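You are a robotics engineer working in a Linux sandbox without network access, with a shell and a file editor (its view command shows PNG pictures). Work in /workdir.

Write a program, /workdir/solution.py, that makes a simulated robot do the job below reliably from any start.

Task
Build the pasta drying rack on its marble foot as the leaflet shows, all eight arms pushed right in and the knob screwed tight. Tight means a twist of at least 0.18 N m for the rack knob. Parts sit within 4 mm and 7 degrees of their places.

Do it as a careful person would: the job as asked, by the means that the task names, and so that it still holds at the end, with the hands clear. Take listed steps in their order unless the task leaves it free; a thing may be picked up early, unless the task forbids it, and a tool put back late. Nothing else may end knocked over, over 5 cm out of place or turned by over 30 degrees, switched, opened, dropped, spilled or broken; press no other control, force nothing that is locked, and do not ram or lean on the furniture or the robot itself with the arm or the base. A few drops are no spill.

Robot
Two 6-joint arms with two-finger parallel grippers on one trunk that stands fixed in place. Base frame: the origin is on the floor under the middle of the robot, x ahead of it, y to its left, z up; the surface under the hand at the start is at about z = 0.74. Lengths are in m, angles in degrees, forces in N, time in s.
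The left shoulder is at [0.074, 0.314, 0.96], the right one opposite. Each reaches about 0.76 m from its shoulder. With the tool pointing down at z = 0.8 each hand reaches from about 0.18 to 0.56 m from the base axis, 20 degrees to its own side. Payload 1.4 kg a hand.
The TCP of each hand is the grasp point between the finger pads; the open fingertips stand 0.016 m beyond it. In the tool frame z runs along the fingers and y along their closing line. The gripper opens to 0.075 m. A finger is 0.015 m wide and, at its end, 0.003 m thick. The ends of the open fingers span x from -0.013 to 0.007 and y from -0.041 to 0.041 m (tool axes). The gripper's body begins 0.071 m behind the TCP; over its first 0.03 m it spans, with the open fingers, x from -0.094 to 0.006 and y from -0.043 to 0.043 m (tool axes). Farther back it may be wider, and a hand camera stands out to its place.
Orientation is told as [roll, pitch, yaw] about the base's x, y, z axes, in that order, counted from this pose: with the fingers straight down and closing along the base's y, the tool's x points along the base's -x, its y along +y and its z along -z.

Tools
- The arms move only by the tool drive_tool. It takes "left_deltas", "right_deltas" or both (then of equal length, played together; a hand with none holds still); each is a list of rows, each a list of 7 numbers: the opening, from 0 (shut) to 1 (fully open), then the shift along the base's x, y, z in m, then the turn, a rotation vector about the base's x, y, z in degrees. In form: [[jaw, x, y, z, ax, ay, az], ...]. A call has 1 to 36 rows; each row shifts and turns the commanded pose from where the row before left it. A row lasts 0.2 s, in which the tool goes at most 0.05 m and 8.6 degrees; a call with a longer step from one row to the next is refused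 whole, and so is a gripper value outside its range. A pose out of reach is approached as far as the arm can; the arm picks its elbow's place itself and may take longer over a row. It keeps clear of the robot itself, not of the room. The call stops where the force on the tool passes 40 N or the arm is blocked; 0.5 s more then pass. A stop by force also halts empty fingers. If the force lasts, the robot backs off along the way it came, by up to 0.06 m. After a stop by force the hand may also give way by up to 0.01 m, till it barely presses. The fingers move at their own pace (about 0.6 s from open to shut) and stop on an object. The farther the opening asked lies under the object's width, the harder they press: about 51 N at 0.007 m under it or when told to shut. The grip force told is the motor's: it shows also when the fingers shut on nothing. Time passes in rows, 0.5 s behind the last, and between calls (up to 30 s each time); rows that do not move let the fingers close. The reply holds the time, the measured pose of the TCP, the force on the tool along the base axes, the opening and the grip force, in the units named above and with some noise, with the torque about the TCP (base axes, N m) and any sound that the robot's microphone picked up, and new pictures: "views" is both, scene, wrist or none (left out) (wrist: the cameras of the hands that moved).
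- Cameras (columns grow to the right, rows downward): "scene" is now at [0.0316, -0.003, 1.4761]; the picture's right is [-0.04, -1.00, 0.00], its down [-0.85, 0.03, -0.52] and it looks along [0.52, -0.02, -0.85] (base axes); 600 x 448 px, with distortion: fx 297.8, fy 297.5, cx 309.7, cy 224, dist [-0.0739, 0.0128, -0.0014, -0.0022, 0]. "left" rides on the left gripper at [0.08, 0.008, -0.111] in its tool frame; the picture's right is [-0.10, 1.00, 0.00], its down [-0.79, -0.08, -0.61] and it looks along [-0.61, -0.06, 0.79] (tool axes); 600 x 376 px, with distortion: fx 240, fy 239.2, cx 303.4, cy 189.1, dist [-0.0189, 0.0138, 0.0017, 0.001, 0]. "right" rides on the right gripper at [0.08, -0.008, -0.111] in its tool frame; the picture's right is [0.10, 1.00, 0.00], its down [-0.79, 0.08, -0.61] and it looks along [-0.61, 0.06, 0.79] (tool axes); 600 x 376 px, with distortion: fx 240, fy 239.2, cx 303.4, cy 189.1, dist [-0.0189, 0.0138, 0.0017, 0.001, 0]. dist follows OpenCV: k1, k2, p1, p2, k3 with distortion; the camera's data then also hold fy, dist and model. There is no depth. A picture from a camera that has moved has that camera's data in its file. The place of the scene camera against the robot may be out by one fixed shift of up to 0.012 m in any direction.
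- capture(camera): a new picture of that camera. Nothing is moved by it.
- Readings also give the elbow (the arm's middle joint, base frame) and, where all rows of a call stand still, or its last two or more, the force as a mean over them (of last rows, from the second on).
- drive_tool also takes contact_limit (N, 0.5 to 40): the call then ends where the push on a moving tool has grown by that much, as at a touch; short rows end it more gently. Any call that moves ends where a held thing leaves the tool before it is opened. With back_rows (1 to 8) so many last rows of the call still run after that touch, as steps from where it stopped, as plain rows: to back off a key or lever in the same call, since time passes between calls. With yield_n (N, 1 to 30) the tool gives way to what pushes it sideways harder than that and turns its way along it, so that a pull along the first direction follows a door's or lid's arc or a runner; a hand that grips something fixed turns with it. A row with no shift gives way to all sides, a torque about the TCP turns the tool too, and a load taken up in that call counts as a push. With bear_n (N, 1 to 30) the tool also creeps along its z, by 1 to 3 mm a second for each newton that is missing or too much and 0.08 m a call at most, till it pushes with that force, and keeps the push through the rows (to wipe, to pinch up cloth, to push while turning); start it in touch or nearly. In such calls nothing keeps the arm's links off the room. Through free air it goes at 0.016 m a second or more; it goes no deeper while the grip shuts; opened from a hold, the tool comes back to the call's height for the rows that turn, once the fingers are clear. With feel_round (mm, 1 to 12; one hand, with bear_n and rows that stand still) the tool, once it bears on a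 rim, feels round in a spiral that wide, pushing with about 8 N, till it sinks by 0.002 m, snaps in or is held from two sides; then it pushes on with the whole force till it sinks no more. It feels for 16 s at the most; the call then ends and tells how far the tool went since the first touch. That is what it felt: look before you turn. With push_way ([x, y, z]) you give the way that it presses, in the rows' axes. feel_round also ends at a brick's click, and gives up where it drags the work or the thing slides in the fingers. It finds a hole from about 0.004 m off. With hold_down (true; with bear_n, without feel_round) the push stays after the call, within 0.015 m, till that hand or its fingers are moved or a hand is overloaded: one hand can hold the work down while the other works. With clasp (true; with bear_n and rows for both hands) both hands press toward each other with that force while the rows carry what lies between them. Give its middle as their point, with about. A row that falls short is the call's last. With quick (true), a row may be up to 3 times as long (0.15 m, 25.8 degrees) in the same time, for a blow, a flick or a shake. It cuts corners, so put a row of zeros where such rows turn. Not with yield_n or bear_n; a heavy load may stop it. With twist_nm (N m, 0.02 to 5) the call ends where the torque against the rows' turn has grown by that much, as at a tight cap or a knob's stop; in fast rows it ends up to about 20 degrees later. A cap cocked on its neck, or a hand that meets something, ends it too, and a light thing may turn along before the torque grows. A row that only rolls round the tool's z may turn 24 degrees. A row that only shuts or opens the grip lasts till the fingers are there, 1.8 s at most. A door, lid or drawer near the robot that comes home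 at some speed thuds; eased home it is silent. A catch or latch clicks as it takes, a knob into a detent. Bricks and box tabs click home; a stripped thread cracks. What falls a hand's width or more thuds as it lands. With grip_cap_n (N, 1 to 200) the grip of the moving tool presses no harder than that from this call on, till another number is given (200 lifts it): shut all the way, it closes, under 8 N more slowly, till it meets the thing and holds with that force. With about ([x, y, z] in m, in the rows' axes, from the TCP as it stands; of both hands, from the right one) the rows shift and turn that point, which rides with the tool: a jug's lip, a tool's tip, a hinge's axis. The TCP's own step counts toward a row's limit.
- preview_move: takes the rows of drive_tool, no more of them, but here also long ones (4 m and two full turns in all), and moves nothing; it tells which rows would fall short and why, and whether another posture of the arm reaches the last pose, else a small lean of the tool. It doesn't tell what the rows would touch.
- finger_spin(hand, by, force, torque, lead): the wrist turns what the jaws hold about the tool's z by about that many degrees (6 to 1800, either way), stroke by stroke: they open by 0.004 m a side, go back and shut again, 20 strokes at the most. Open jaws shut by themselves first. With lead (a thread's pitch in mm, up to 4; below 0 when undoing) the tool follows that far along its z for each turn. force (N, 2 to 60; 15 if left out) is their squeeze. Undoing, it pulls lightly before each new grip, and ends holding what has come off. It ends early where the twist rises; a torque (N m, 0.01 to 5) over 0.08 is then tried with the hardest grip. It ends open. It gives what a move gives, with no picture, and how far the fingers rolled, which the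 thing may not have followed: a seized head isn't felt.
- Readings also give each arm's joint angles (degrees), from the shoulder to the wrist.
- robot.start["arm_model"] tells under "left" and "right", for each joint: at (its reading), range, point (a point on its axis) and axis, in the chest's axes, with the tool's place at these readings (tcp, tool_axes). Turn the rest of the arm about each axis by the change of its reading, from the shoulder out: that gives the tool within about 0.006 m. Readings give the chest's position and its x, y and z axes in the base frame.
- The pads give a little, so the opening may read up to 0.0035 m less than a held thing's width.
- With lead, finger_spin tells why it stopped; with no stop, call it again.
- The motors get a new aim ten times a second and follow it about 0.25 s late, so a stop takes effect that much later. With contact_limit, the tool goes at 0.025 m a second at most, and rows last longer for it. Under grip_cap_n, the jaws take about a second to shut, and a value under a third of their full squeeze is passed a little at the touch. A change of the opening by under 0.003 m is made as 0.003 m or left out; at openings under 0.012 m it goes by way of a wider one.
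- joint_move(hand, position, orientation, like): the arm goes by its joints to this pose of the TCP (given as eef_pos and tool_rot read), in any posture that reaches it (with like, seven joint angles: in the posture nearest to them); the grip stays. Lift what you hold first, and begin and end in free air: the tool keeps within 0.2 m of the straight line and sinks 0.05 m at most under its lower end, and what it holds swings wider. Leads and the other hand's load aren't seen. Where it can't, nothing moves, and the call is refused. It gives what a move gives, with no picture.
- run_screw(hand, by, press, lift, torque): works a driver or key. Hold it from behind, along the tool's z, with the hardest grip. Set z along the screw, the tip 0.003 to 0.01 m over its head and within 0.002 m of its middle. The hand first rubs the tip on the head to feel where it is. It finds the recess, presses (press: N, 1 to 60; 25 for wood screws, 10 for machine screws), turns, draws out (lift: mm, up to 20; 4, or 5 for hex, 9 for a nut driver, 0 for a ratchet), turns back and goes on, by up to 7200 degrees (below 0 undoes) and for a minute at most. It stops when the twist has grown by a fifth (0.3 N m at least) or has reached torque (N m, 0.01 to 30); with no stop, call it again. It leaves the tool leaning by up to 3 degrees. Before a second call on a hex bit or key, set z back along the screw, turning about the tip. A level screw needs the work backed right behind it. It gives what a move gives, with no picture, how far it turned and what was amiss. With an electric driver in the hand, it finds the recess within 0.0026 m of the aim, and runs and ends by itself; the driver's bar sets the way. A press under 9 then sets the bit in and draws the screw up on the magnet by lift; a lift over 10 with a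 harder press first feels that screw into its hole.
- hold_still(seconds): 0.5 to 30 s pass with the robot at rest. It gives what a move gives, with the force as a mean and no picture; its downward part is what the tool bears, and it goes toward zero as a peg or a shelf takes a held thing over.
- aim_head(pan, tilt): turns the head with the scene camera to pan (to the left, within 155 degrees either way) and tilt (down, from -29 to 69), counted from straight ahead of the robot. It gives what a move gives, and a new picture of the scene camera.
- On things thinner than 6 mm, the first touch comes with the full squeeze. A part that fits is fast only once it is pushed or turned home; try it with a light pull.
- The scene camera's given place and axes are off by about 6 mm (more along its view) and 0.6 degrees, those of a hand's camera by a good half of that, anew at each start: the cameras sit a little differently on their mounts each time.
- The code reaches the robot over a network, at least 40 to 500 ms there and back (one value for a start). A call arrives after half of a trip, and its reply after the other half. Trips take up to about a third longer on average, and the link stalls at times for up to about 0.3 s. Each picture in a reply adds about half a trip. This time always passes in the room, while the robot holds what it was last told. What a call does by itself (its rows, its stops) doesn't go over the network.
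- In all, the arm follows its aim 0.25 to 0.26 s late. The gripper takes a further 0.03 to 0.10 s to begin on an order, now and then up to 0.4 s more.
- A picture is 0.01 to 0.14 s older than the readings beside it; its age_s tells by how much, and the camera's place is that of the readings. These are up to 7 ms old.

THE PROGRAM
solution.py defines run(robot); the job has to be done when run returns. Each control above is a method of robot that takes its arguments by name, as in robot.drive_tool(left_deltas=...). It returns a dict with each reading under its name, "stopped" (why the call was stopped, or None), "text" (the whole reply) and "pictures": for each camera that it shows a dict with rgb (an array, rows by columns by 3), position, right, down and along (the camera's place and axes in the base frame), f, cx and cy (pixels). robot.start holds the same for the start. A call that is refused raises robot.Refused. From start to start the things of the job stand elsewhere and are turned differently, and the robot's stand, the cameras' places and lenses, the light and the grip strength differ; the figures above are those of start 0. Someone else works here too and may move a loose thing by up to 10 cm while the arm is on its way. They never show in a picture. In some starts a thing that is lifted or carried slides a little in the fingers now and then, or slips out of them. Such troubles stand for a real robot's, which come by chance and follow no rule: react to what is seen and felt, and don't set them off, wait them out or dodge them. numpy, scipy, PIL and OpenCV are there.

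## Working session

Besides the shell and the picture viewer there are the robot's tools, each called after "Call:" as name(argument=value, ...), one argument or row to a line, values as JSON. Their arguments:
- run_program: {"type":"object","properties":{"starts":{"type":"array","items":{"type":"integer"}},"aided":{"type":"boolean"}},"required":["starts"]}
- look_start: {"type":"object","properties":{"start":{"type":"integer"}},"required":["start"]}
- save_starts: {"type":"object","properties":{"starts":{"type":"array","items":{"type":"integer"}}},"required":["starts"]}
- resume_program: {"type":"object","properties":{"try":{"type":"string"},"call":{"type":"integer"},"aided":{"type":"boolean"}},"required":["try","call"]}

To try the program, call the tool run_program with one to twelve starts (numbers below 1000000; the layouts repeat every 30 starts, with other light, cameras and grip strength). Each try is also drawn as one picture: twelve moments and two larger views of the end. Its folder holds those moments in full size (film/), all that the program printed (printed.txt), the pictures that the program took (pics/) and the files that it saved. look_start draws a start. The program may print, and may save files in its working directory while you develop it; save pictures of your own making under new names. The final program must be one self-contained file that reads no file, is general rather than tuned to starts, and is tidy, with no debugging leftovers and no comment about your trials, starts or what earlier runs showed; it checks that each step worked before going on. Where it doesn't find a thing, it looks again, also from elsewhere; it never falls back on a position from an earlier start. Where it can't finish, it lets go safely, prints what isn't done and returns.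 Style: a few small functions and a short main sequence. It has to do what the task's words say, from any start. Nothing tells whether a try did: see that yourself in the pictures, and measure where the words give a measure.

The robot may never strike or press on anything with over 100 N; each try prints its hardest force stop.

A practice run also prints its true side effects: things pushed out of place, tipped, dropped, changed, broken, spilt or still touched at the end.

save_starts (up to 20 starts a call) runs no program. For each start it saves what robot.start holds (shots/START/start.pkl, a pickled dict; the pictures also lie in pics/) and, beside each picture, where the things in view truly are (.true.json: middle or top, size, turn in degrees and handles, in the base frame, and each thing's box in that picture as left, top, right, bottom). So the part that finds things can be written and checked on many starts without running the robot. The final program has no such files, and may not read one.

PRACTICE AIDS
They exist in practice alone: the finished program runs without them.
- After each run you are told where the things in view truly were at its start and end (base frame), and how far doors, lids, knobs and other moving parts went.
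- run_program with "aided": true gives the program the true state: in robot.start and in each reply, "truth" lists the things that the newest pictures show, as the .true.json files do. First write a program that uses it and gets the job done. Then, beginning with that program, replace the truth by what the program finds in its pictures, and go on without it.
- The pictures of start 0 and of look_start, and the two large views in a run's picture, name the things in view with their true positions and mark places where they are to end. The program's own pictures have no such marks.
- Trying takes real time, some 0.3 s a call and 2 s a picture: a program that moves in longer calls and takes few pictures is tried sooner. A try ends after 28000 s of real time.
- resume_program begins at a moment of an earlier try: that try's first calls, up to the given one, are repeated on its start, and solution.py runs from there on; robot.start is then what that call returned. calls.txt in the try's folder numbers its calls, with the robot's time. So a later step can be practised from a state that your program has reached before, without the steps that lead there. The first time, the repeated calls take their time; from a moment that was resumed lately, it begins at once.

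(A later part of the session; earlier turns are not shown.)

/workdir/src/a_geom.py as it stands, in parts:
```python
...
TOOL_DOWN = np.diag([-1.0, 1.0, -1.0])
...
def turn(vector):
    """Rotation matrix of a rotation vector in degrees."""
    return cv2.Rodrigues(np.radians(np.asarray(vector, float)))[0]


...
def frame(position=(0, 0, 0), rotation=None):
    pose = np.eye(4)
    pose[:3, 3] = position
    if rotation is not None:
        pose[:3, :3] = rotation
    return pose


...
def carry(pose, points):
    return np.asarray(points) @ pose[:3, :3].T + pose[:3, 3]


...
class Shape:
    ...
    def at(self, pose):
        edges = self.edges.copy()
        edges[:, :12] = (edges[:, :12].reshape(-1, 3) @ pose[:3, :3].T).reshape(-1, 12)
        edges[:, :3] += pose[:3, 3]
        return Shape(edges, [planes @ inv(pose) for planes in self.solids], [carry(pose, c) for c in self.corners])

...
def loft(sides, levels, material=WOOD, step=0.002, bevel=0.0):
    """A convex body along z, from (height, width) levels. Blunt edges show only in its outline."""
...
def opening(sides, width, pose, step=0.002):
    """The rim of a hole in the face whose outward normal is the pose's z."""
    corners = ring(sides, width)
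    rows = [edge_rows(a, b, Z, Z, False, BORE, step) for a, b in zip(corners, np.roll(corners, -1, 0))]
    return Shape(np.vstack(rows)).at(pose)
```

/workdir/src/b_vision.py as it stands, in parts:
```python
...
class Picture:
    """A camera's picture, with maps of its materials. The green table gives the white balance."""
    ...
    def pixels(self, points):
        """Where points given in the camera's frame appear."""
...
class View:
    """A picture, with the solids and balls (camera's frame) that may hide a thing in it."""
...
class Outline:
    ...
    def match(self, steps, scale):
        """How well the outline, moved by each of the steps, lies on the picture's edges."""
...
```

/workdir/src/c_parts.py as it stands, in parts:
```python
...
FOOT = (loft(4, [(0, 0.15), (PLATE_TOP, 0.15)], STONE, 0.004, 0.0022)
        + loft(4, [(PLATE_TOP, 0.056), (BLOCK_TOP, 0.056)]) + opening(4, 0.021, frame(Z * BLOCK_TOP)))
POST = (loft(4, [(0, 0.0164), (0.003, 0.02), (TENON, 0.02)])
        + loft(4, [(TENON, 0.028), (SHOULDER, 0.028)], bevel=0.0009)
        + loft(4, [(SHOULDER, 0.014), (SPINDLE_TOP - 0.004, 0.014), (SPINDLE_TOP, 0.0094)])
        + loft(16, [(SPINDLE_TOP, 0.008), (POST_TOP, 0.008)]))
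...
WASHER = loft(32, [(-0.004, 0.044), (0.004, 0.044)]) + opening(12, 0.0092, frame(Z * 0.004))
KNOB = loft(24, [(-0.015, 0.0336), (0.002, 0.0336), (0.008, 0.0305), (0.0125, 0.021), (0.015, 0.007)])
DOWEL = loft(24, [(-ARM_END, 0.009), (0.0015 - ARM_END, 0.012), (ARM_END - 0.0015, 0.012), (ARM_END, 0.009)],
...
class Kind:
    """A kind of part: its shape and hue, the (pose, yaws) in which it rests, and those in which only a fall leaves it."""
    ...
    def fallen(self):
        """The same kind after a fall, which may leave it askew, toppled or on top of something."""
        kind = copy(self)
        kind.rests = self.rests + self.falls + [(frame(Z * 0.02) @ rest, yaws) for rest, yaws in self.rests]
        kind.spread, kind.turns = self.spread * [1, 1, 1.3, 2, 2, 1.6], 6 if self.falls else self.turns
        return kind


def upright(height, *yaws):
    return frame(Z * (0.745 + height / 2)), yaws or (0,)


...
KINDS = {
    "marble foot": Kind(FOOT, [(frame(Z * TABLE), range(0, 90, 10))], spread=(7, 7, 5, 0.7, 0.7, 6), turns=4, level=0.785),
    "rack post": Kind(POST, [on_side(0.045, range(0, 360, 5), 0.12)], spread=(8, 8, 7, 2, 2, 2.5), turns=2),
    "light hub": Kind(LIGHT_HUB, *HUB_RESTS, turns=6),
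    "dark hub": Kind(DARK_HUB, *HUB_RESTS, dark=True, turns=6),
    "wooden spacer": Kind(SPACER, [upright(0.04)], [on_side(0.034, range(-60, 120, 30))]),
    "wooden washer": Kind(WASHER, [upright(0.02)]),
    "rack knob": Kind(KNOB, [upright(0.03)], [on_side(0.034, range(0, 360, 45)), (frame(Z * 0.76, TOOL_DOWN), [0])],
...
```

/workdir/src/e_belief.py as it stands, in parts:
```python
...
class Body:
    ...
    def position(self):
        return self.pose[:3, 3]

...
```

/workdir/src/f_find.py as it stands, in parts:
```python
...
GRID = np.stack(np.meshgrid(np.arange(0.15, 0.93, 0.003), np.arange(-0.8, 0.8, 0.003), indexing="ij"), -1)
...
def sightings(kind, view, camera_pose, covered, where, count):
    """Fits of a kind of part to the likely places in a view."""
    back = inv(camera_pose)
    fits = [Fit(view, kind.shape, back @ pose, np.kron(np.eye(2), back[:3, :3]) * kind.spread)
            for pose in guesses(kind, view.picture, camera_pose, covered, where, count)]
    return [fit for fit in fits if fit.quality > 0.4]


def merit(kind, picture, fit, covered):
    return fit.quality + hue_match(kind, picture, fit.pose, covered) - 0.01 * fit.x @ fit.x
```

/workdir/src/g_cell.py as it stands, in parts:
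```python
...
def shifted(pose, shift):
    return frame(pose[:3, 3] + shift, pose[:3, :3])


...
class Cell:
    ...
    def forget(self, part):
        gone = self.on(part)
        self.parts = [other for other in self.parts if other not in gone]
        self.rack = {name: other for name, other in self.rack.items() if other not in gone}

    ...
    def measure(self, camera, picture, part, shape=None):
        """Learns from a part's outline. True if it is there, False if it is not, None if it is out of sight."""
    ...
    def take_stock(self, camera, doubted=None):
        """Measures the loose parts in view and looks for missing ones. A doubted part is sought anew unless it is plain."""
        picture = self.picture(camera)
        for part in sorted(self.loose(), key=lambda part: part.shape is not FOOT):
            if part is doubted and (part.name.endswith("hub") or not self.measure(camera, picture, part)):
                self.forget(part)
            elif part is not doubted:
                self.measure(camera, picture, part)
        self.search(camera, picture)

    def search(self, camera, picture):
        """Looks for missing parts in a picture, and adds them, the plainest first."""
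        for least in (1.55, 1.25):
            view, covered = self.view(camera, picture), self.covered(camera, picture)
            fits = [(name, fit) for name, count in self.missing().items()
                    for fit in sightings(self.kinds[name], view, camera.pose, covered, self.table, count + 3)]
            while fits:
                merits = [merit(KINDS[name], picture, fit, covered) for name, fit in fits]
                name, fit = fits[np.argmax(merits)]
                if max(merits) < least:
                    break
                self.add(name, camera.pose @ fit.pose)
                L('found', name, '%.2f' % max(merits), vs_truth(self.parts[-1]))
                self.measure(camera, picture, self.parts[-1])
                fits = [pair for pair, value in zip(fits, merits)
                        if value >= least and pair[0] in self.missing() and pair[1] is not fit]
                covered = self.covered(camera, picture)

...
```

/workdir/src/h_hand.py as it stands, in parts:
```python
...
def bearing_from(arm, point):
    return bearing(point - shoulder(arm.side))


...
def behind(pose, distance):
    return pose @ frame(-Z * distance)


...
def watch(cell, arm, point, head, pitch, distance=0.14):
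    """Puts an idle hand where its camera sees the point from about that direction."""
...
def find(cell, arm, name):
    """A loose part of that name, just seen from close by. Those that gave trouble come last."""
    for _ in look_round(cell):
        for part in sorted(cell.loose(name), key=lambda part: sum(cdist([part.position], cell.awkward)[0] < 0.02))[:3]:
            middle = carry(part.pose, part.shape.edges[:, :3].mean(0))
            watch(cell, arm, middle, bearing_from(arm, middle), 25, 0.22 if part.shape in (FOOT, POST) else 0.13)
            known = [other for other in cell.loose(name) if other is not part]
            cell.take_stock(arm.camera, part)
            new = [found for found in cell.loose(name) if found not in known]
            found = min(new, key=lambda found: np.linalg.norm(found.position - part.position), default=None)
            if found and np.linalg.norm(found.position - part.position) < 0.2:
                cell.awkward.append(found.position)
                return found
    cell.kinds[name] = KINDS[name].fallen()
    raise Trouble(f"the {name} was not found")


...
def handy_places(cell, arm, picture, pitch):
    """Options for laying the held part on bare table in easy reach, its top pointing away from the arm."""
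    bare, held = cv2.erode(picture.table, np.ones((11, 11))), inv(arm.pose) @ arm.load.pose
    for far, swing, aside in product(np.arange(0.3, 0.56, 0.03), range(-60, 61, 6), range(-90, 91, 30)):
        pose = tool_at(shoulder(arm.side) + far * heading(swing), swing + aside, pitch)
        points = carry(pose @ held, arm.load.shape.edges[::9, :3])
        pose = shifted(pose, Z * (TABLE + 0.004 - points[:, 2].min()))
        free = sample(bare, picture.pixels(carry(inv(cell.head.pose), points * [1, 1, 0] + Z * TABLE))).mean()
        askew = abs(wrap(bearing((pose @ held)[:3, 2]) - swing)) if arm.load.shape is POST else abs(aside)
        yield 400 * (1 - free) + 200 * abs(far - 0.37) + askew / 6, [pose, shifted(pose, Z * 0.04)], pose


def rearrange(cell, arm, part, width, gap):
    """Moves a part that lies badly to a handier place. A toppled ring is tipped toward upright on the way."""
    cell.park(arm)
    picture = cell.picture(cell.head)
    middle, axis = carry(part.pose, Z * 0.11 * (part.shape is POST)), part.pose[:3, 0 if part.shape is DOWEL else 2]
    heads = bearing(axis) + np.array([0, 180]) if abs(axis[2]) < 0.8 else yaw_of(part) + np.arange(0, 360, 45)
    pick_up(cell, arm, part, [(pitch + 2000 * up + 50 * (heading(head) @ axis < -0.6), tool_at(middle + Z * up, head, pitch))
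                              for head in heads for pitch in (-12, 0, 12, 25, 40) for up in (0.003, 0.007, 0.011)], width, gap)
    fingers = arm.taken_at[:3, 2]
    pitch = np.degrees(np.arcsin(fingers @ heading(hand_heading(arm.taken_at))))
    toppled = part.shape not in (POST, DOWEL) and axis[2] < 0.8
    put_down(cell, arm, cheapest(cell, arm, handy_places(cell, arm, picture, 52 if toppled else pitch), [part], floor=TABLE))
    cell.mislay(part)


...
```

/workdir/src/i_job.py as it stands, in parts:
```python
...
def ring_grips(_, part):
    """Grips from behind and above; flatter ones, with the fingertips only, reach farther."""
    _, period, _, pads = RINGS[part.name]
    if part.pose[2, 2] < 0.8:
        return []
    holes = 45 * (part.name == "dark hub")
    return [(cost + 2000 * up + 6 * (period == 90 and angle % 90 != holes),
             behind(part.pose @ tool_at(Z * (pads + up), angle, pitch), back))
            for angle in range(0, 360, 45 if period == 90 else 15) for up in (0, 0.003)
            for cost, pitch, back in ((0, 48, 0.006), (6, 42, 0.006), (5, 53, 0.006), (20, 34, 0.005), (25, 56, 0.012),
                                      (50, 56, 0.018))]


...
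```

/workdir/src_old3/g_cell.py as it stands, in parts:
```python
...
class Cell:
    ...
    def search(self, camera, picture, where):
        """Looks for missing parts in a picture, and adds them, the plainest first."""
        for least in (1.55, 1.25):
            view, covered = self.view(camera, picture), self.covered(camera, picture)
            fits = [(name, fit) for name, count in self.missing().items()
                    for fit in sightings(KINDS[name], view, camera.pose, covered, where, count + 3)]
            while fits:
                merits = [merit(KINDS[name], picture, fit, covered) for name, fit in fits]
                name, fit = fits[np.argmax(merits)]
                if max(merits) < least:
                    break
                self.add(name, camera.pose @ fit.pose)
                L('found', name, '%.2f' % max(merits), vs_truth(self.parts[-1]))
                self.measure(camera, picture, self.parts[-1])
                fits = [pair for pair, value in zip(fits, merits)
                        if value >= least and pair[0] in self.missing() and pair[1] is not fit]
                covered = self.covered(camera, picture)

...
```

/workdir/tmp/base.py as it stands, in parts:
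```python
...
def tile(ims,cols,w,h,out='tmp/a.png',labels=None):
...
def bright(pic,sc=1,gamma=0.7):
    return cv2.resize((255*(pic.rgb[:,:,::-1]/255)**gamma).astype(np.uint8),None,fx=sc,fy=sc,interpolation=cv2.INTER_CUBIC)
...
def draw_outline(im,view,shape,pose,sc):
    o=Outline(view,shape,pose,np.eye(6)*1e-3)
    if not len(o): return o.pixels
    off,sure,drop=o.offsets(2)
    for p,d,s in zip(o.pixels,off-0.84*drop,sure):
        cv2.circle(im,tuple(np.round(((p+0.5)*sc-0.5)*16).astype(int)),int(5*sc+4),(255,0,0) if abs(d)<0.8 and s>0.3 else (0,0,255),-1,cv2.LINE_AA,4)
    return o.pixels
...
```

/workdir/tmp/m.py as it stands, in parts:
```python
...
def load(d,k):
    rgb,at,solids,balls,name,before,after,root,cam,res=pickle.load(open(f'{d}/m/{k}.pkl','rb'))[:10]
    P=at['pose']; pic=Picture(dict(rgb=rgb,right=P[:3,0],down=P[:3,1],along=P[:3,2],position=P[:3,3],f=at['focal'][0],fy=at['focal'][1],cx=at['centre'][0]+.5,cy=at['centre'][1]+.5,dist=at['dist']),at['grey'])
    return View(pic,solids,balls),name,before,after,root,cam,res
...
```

View /workdir/tmp/a.png

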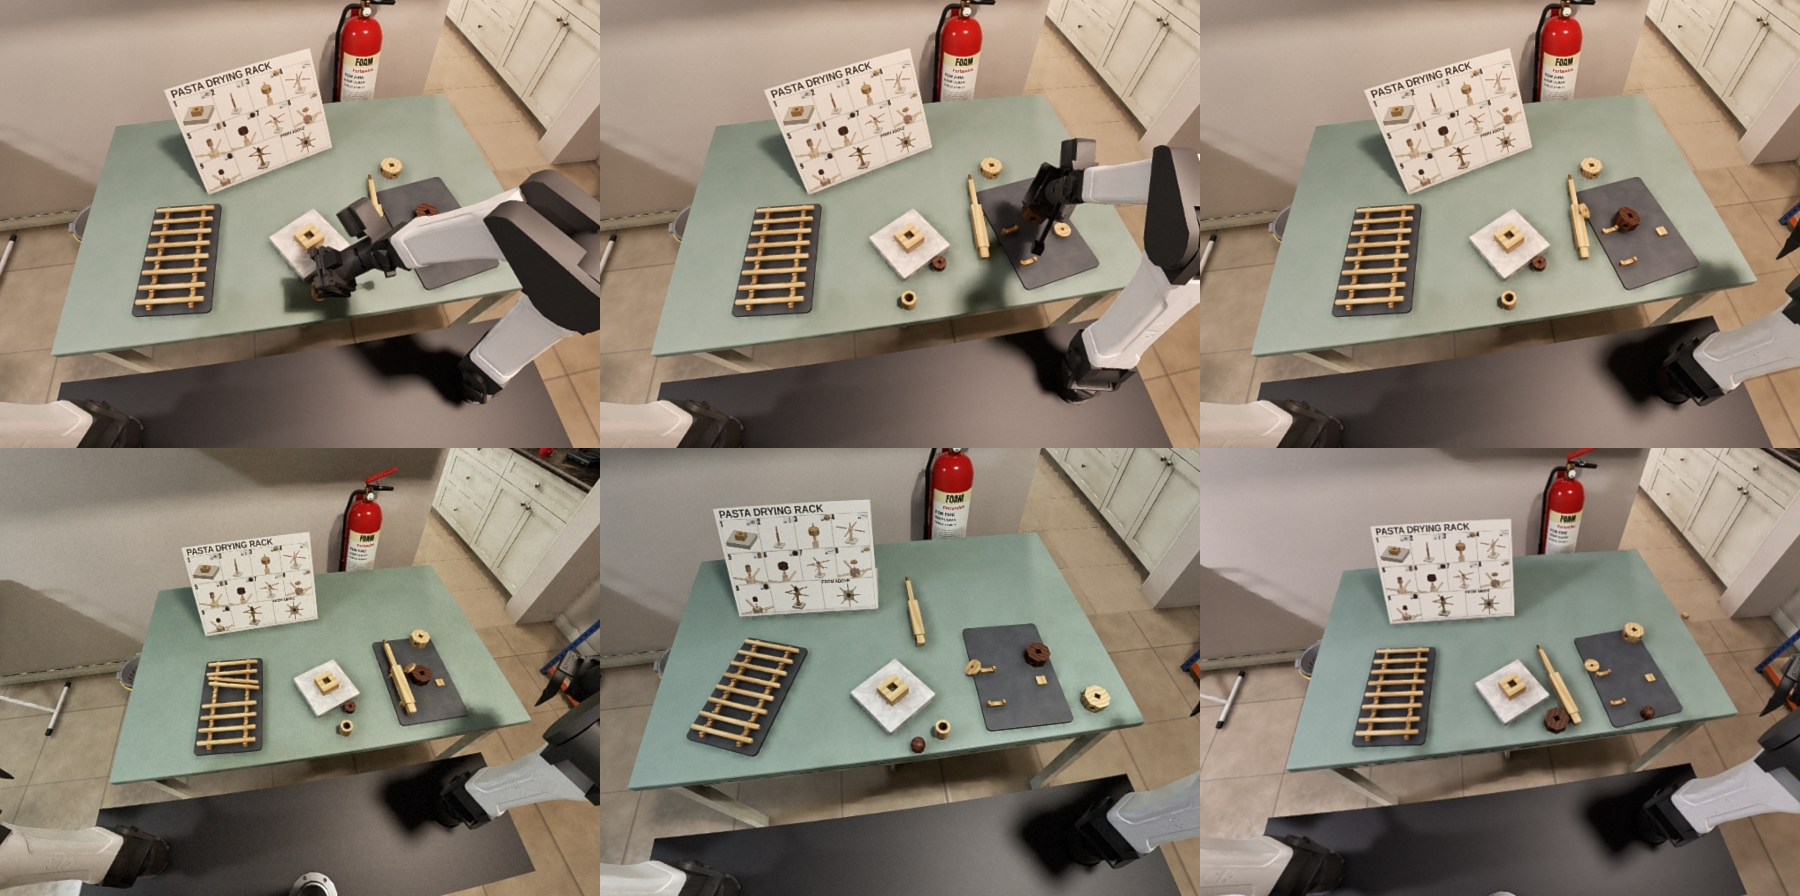

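```bash
cd /workdir && python3 - <<'EOF'
def sub(p,a,b):
    s=open(p).read(); assert s.count(a)==1,(p,a,s.count(a)); open(p,'w').write(s.replace(a,b))
p='src/c_parts.py'
sub(p,"KNOB = loft(24, [(-0.015, 0.0336), (0.002, 0.0336), (0.008, 0.0305), (0.0125, 0.021), (0.015, 0.007)])",
"KNOB = (loft(24, [(-0.015, 0.0336), (0.002, 0.0336), (0.008, 0.0305), (0.0125, 0.021), (0.015, 0.007)])\n        + opening(12, 0.0088, frame(Z * -0.015, TOOL_DOWN)))")
sub(p,'''Kind(WASHER, [upright(0.02)]),''','''Kind(WASHER, [upright(0.02)], [(frame(Z * 0.758, turn(Y * 40)), range(0, 360, 60))]),''')
p='src/g_cell.py'
sub(p,'''            if part is doubted and (part.name.endswith("hub") or not self.measure(camera, picture, part)):''',
'''            ambiguous = part.name.endswith("hub") or self.kinds[part.name] is not KINDS[part.name] and KINDS[part.name].falls
            if part is doubted and (ambiguous or not self.measure(camera, picture, part)):''')
sub(p,'''        for least in (1.55, 1.25):
''','''        where = self.table & (camera is self.head or np.linalg.norm(GRID - camera.position[:2], axis=2) < 0.45)
        for least in (1.55, 1.25):
''')
sub(p,"covered, self.table, count + 3)]","covered, where, count + 3)]")
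p='src/h_hand.py'
sub(p,"[pose, shifted(pose, Z * 0.04)], pose","[pose, shifted(pose, Z * 0.04), behind(pose, 0.06)], pose")
sub(p,"(-12, 0, 12, 25, 40)","(-12, 0, 12, 25, 40, 50)")
sub(p,'''            watch(cell, arm, middle, bearing_from(arm, middle), 25, 0.22 if part.shape in (FOOT, POST) else 0.13)
''','''            try:
                watch(cell, arm, middle, bearing_from(arm, middle), 25, 0.22 if part.shape in (FOOT, POST) else 0.13)
            except OutOfReach:
                cell.forget(part)
                continue
''')
p='src/i_job.py'
sub(p,"part.pose[2, 2] < 0.8:","part.pose[2, 2] < 0.5:")
sub(p,"else 15) for up in (0, 0.003)","else 15) for up in (0, 0.003, 0.006, 0.008)")
EOF
cat > tmp/knobs.py <<'EOF'
exec(open('/workdir/tmp/base.py').read())
import re
def L(*a): pass
ims=[];lab=[]
for run,name,lo,hi in (('039_start313','rack knob',98,102),('039_start314','rack knob',154,158),('039_start320','rack knob',102,106),('039_start324','rack knob',153,157),('039_start315','rack knob',124,128),('039_start323','rack knob',139,146),('039_start323','wooden washer',307,309),('039_start313','wooden washer',198,206)):
    for l in open(f'runs/{run}/log.txt'):
        m=re.match(r'\[(\d+) \d+s\] #(\d+) right sees '+name,l)
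        if m and lo<=int(m[1])<=hi: break
    else: print('none',run); continue
    rgb,pp,solids,balls,_,before,pose,root,cam,res=pickle.load(open(f'runs/{run}/m/{m[2]}.pkl','rb'))
    pic=Picture(dict(rgb=rgb,position=pp['pose'][:3,3],right=pp['pose'][:3,0],down=pp['pose'][:3,1],along=pp['pose'][:3,2],f=pp['focal'][0],fy=pp['focal'][1],cx=pp['centre'][0]+.5,cy=pp['centre'][1]+.5,dist=pp['dist']),pp['grey'])
    kind=KINDS[name].fallen(); view=View(pic,solids,balls); cov=np.zeros(pic.light.shape,bool); at=carry(pic.pose,pose[:3,3])
    fits=sightings(kind,view,pic.pose,cov,np.linalg.norm(GRID-at[:2],axis=2)<0.06,4)
    R=sorted(((merit(kind,pic,f,cov),f.quality,np.degrees(np.arccos((pic.pose@f.pose)[2,2])),f) for f in fits),key=lambda r:-r[0])
    print(run,l.split('yaw')[-1].strip(),[tuple(np.round(r[:3],2).tolist()) for r in R[:7]])
    im=bright(pic,3); px=pic.pixels(pose[:3,3])*3
    if R: draw_outline(im,view,kind.shape,R[0][3].pose,3)
    x,y=np.clip(px.astype(int)-130,0,None); ims.append(im[y:y+260,x:x+260]); lab.append(run[-3:])
tile(ims,4,300,300,labels=lab)
EOF
timeout 300 python3 tmp/knobs.py
```

```text
039_start313 60.0 tilt 180 [(1.55, 0.83, 177.37), (1.45, 0.71, 1.59), (1.36, 0.64, 86.06), (1.28, 0.53, 91.5), (1.22, 0.49, 87.37), (1.21, 0.48, 89.93), (1.2, 0.64, 2.18)]
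039_start314 64.0 tilt 172 [(1.71, 0.94, 6.46), (1.63, 0.92, 11.01), (1.6, 0.86, 174.73), (1.41, 0.62, 88.29), (1.31, 0.54, 95.23), (1.26, 0.54, 88.34), (1.25, 0.54, 86.78)]
039_start320 84.0 tilt 180 [(1.55, 0.87, 3.19), (1.5, 0.86, 178.63), (1.47, 0.83, 91.88), (1.24, 0.63, 84.62), (1.18, 0.55, 94.36), (1.15, 0.54, 90.43), (1.14, 0.51, 86.89)]
039_start324 81.0 tilt 90 [(1.65, 0.82, 87.48), (1.47, 0.68, 2.75), (1.32, 0.57, 88.67), (1.29, 0.49, 90.13), (1.27, 0.49, 91.3), (1.27, 0.48, 177.48), (1.22, 0.44, 85.79)]
039_start315 -174.0 tilt 0 [(1.54, 0.64, 6.77), (1.35, 0.51, 91.59), (1.32, 0.45, 87.86), (1.31, 0.46, 85.03), (1.3, 0.4, 85.26), (1.27, 0.43, 94.49), (1.26, 0.43, 175.91)]
039_start323 -72.0 tilt 0 [(1.61, 0.91, 4.12), (1.42, 0.75, 85.27), (1.41, 0.67, 89.91), (1.39, 0.63, 90.56), (1.26, 0.6, 174.11), (1.22, 0.54, 91.78), (1.19, 0.54, 88.23)]
039_start323 131.0 tilt 45 [(1.73, 0.86, 45.93), (1.45, 0.75, 45.9), (1.24, 0.56, 46.81), (0.97, 0.46, 45.28), (0.94, 0.57, 40.97), (0.92, 0.41, 14.28), (0.85, 0.52, 41.16)]
039_start313 -137.0 tilt 120 [(1.05, 0.65, 35.47), (1.05, 0.67, 16.05), (1.04, 0.66, 37.12), (1.03, 0.6, 45.22), (1.03, 0.59, 35.72), (0.99, 0.58, 15.71), (0.99, 0.65, 34.13)]
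```

View /workdir/tmp/a.png

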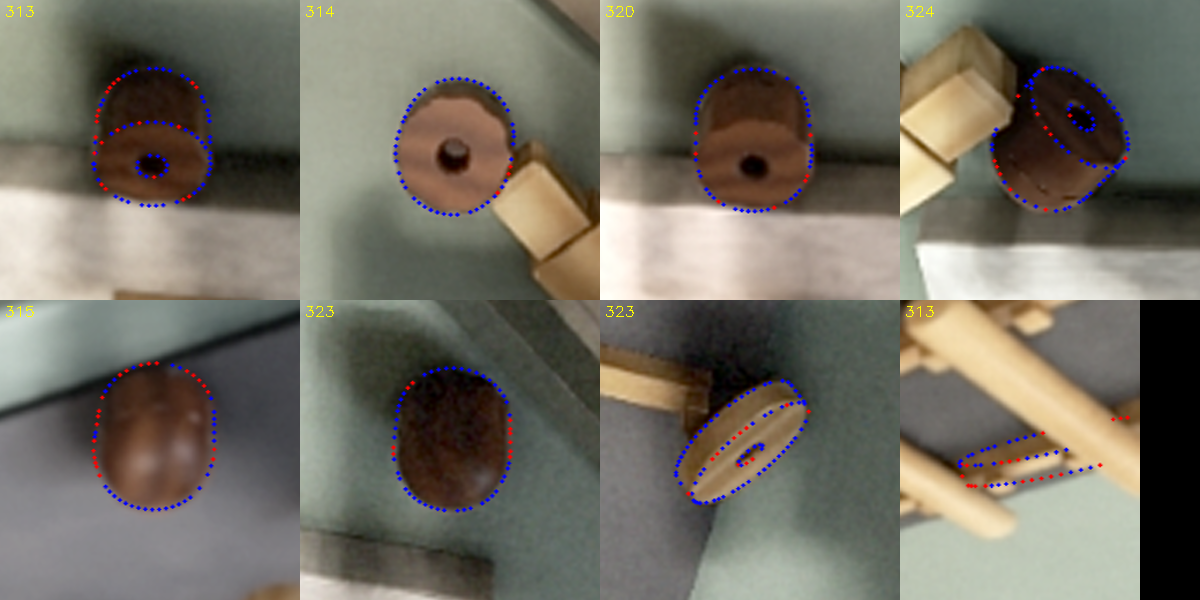

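```bash
cd /workdir && wc -l src/* && cat src/f_find.py && cat tmp/knobs.py
```

```text
  145 src/a_geom.py
  245 src/b_vision.py
   71 src/c_parts.py
   81 src/d_arm.py
  146 src/e_belief.py
   74 src/f_find.py
  281 src/g_cell.py
  298 src/h_hand.py
  389 src/i_job.py
   66 src/j_main.py
 1796 total
# ---------------------------------------------------------------- finding parts on the table

GRID = np.stack(np.meshgrid(np.arange(0.15, 0.93, 0.003), np.arange(-0.8, 0.8, 0.003), indexing="ij"), -1)


def from_above(picture, camera_pose, image, height):
    """A map of the picture, laid out on the grid at that height."""
    points = carry(inv(camera_pose), np.dstack([GRID, np.full(GRID.shape[:2], height)]))
    pixels = picture.pixels(points)
    return sample(image, pixels) * (picture.inside(pixels) & (points[..., 2] > 0.03))


def table_top(picture, camera_pose):
    """Which cells of the grid are over the table."""
    green = cv2.erode((from_above(picture, camera_pose, picture.table, TABLE) > 0.7).astype(np.uint8), np.ones((3, 3)))
    largest = max(cv2.findContours(green, cv2.RETR_EXTERNAL, cv2.CHAIN_APPROX_SIMPLE)[0], key=cv2.contourArea)
    return cv2.fillConvexPoly(0 * green, cv2.convexHull(largest), 1) > 0


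def band(region, near, far):
    """The cells that lie between near and far outside a region."""
    distance = cv2.distanceTransform((~region).astype(np.uint8), cv2.DIST_L2, 3)
    return (distance > near) & (distance <= far)


def stencil(shape):
    """Weights that answer to a shape's cross-section at height 0, with nothing around it."""
    steps = np.arange(-1, 1.0001, 0.003 / (reach := 0.003 * (np.abs(shape.edges[:, :2]).max() // 0.003 + 7))) * reach
    points = np.stack(np.meshgrid(steps, steps, [0], [1], indexing="ij"), -1)[:, :, 0, 0]
    inside = np.any([(points @ planes.T <= 0).all(2) for planes in shape.solids], 0)
    around = band(inside, 2, 5.5)
    return inside / inside.sum() - around / around.sum()


def guesses(kind, picture, camera_pose, covered, where, count):
    """Poses at which uncovered wood of the right hue has about the outline of a resting part."""
    found = []
    for rest, yaws in kind.rests:
        level = max(rest[2, 3], kind.level)
        wood = from_above(picture, camera_pose, picture.woods[kind.dark] * ~covered, level)
        poses = [standing(0, 0, 0, yaw) @ rest for yaw in yaws]
        scores = np.array([cv2.filter2D(wood, -1, stencil(kind.shape.at(frame(-Z * level) @ pose))) for pose in poses])
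        best = scores.max(0) * where
        peaks = np.argwhere((best == cv2.dilate(best, np.ones((9, 9)))) & (best > 0.15))
        for i, j in sorted(peaks, key=lambda peak: -best[tuple(peak)])[:count]:
            found += [frame((*GRID[i, j], 0)) @ poses[k] for k in np.argsort(-scores[:, i, j])[:kind.turns]]
    return found


def hue_match(kind, picture, pose, covered):
    """How much more of the part's wood there is in its silhouette than around it, from -1 to 1."""
    whole = picture.silhouette(kind.shape.at(pose).corners)
    inside, around = whole & ~covered, band(whole, 2, 6) & ~covered
    if min(inside.sum(), around.sum()) < 20 or inside.sum() < 0.5 * whole.sum():
        return -1.0
    wood = picture.woods[kind.dark]
    match = wood[inside].mean() - (wood + 0.5 * picture.paper * (kind.shape is not FOOT))[around].mean()
    if len(kind.ends):  # a piece of a longer strip is no dowel
        beyond = picture.pixels(carry(pose, kind.ends))
        shown = sample((~covered).astype(np.float32), beyond)
        match -= 0.9 * ((sample(wood, beyond) * shown).sum(1) / np.maximum(shown.sum(1), 2)).max()
    return match


def sightings(kind, view, camera_pose, covered, where, count):
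    """Fits of a kind of part to the likely places in a view."""
    back = inv(camera_pose)
    fits = [Fit(view, kind.shape, back @ pose, np.kron(np.eye(2), back[:3, :3]) * kind.spread)
            for pose in guesses(kind, view.picture, camera_pose, covered, where, count)]
    return [fit for fit in fits if fit.quality > 0.4]


def merit(kind, picture, fit, covered):
    return fit.quality + hue_match(kind, picture, fit.pose, covered) - 0.01 * fit.x @ fit.x
exec(open('/workdir/tmp/base.py').read())
import re
def L(*a): pass
ims=[];lab=[]
for run,name,lo,hi in (('039_start313','rack knob',98,102),('039_start314','rack knob',154,158),('039_start320','rack knob',102,106),('039_start324','rack knob',153,157),('039_start315','rack knob',124,128),('039_start323','rack knob',139,146),('039_start323','wooden washer',307,309),('039_start313','wooden washer',198,206)):
    for l in open(f'runs/{run}/log.txt'):
        m=re.match(r'\[(\d+) \d+s\] #(\d+) right sees '+name,l)
        if m and lo<=int(m[1])<=hi: break
    else: print('none',run); continue
    rgb,pp,solids,balls,_,before,pose,root,cam,res=pickle.load(open(f'runs/{run}/m/{m[2]}.pkl','rb'))
    pic=Picture(dict(rgb=rgb,position=pp['pose'][:3,3],right=pp['pose'][:3,0],down=pp['pose'][:3,1],along=pp['pose'][:3,2],f=pp['focal'][0],fy=pp['focal'][1],cx=pp['centre'][0]+.5,cy=pp['centre'][1]+.5,dist=pp['dist']),pp['grey'])
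    kind=KINDS[name].fallen(); view=View(pic,solids,balls); cov=np.zeros(pic.light.shape,bool); at=carry(pic.pose,pose[:3,3])
    fits=sightings(kind,view,pic.pose,cov,np.linalg.norm(GRID-at[:2],axis=2)<0.06,4)
    R=sorted(((merit(kind,pic,f,cov),f.quality,np.degrees(np.arccos((pic.pose@f.pose)[2,2])),f) for f in fits),key=lambda r:-r[0])
    print(run,l.split('yaw')[-1].strip(),[tuple(np.round(r[:3],2).tolist()) for r in R[:7]])
    im=bright(pic,3); px=pic.pixels(pose[:3,3])*3
    if R: draw_outline(im,view,kind.shape,R[0][3].pose,3)
    x,y=np.clip(px.astype(int)-130,0,None); ims.append(im[y:y+260,x:x+260]); lab.append(run[-3:])
tile(ims,4,300,300,labels=lab)
```

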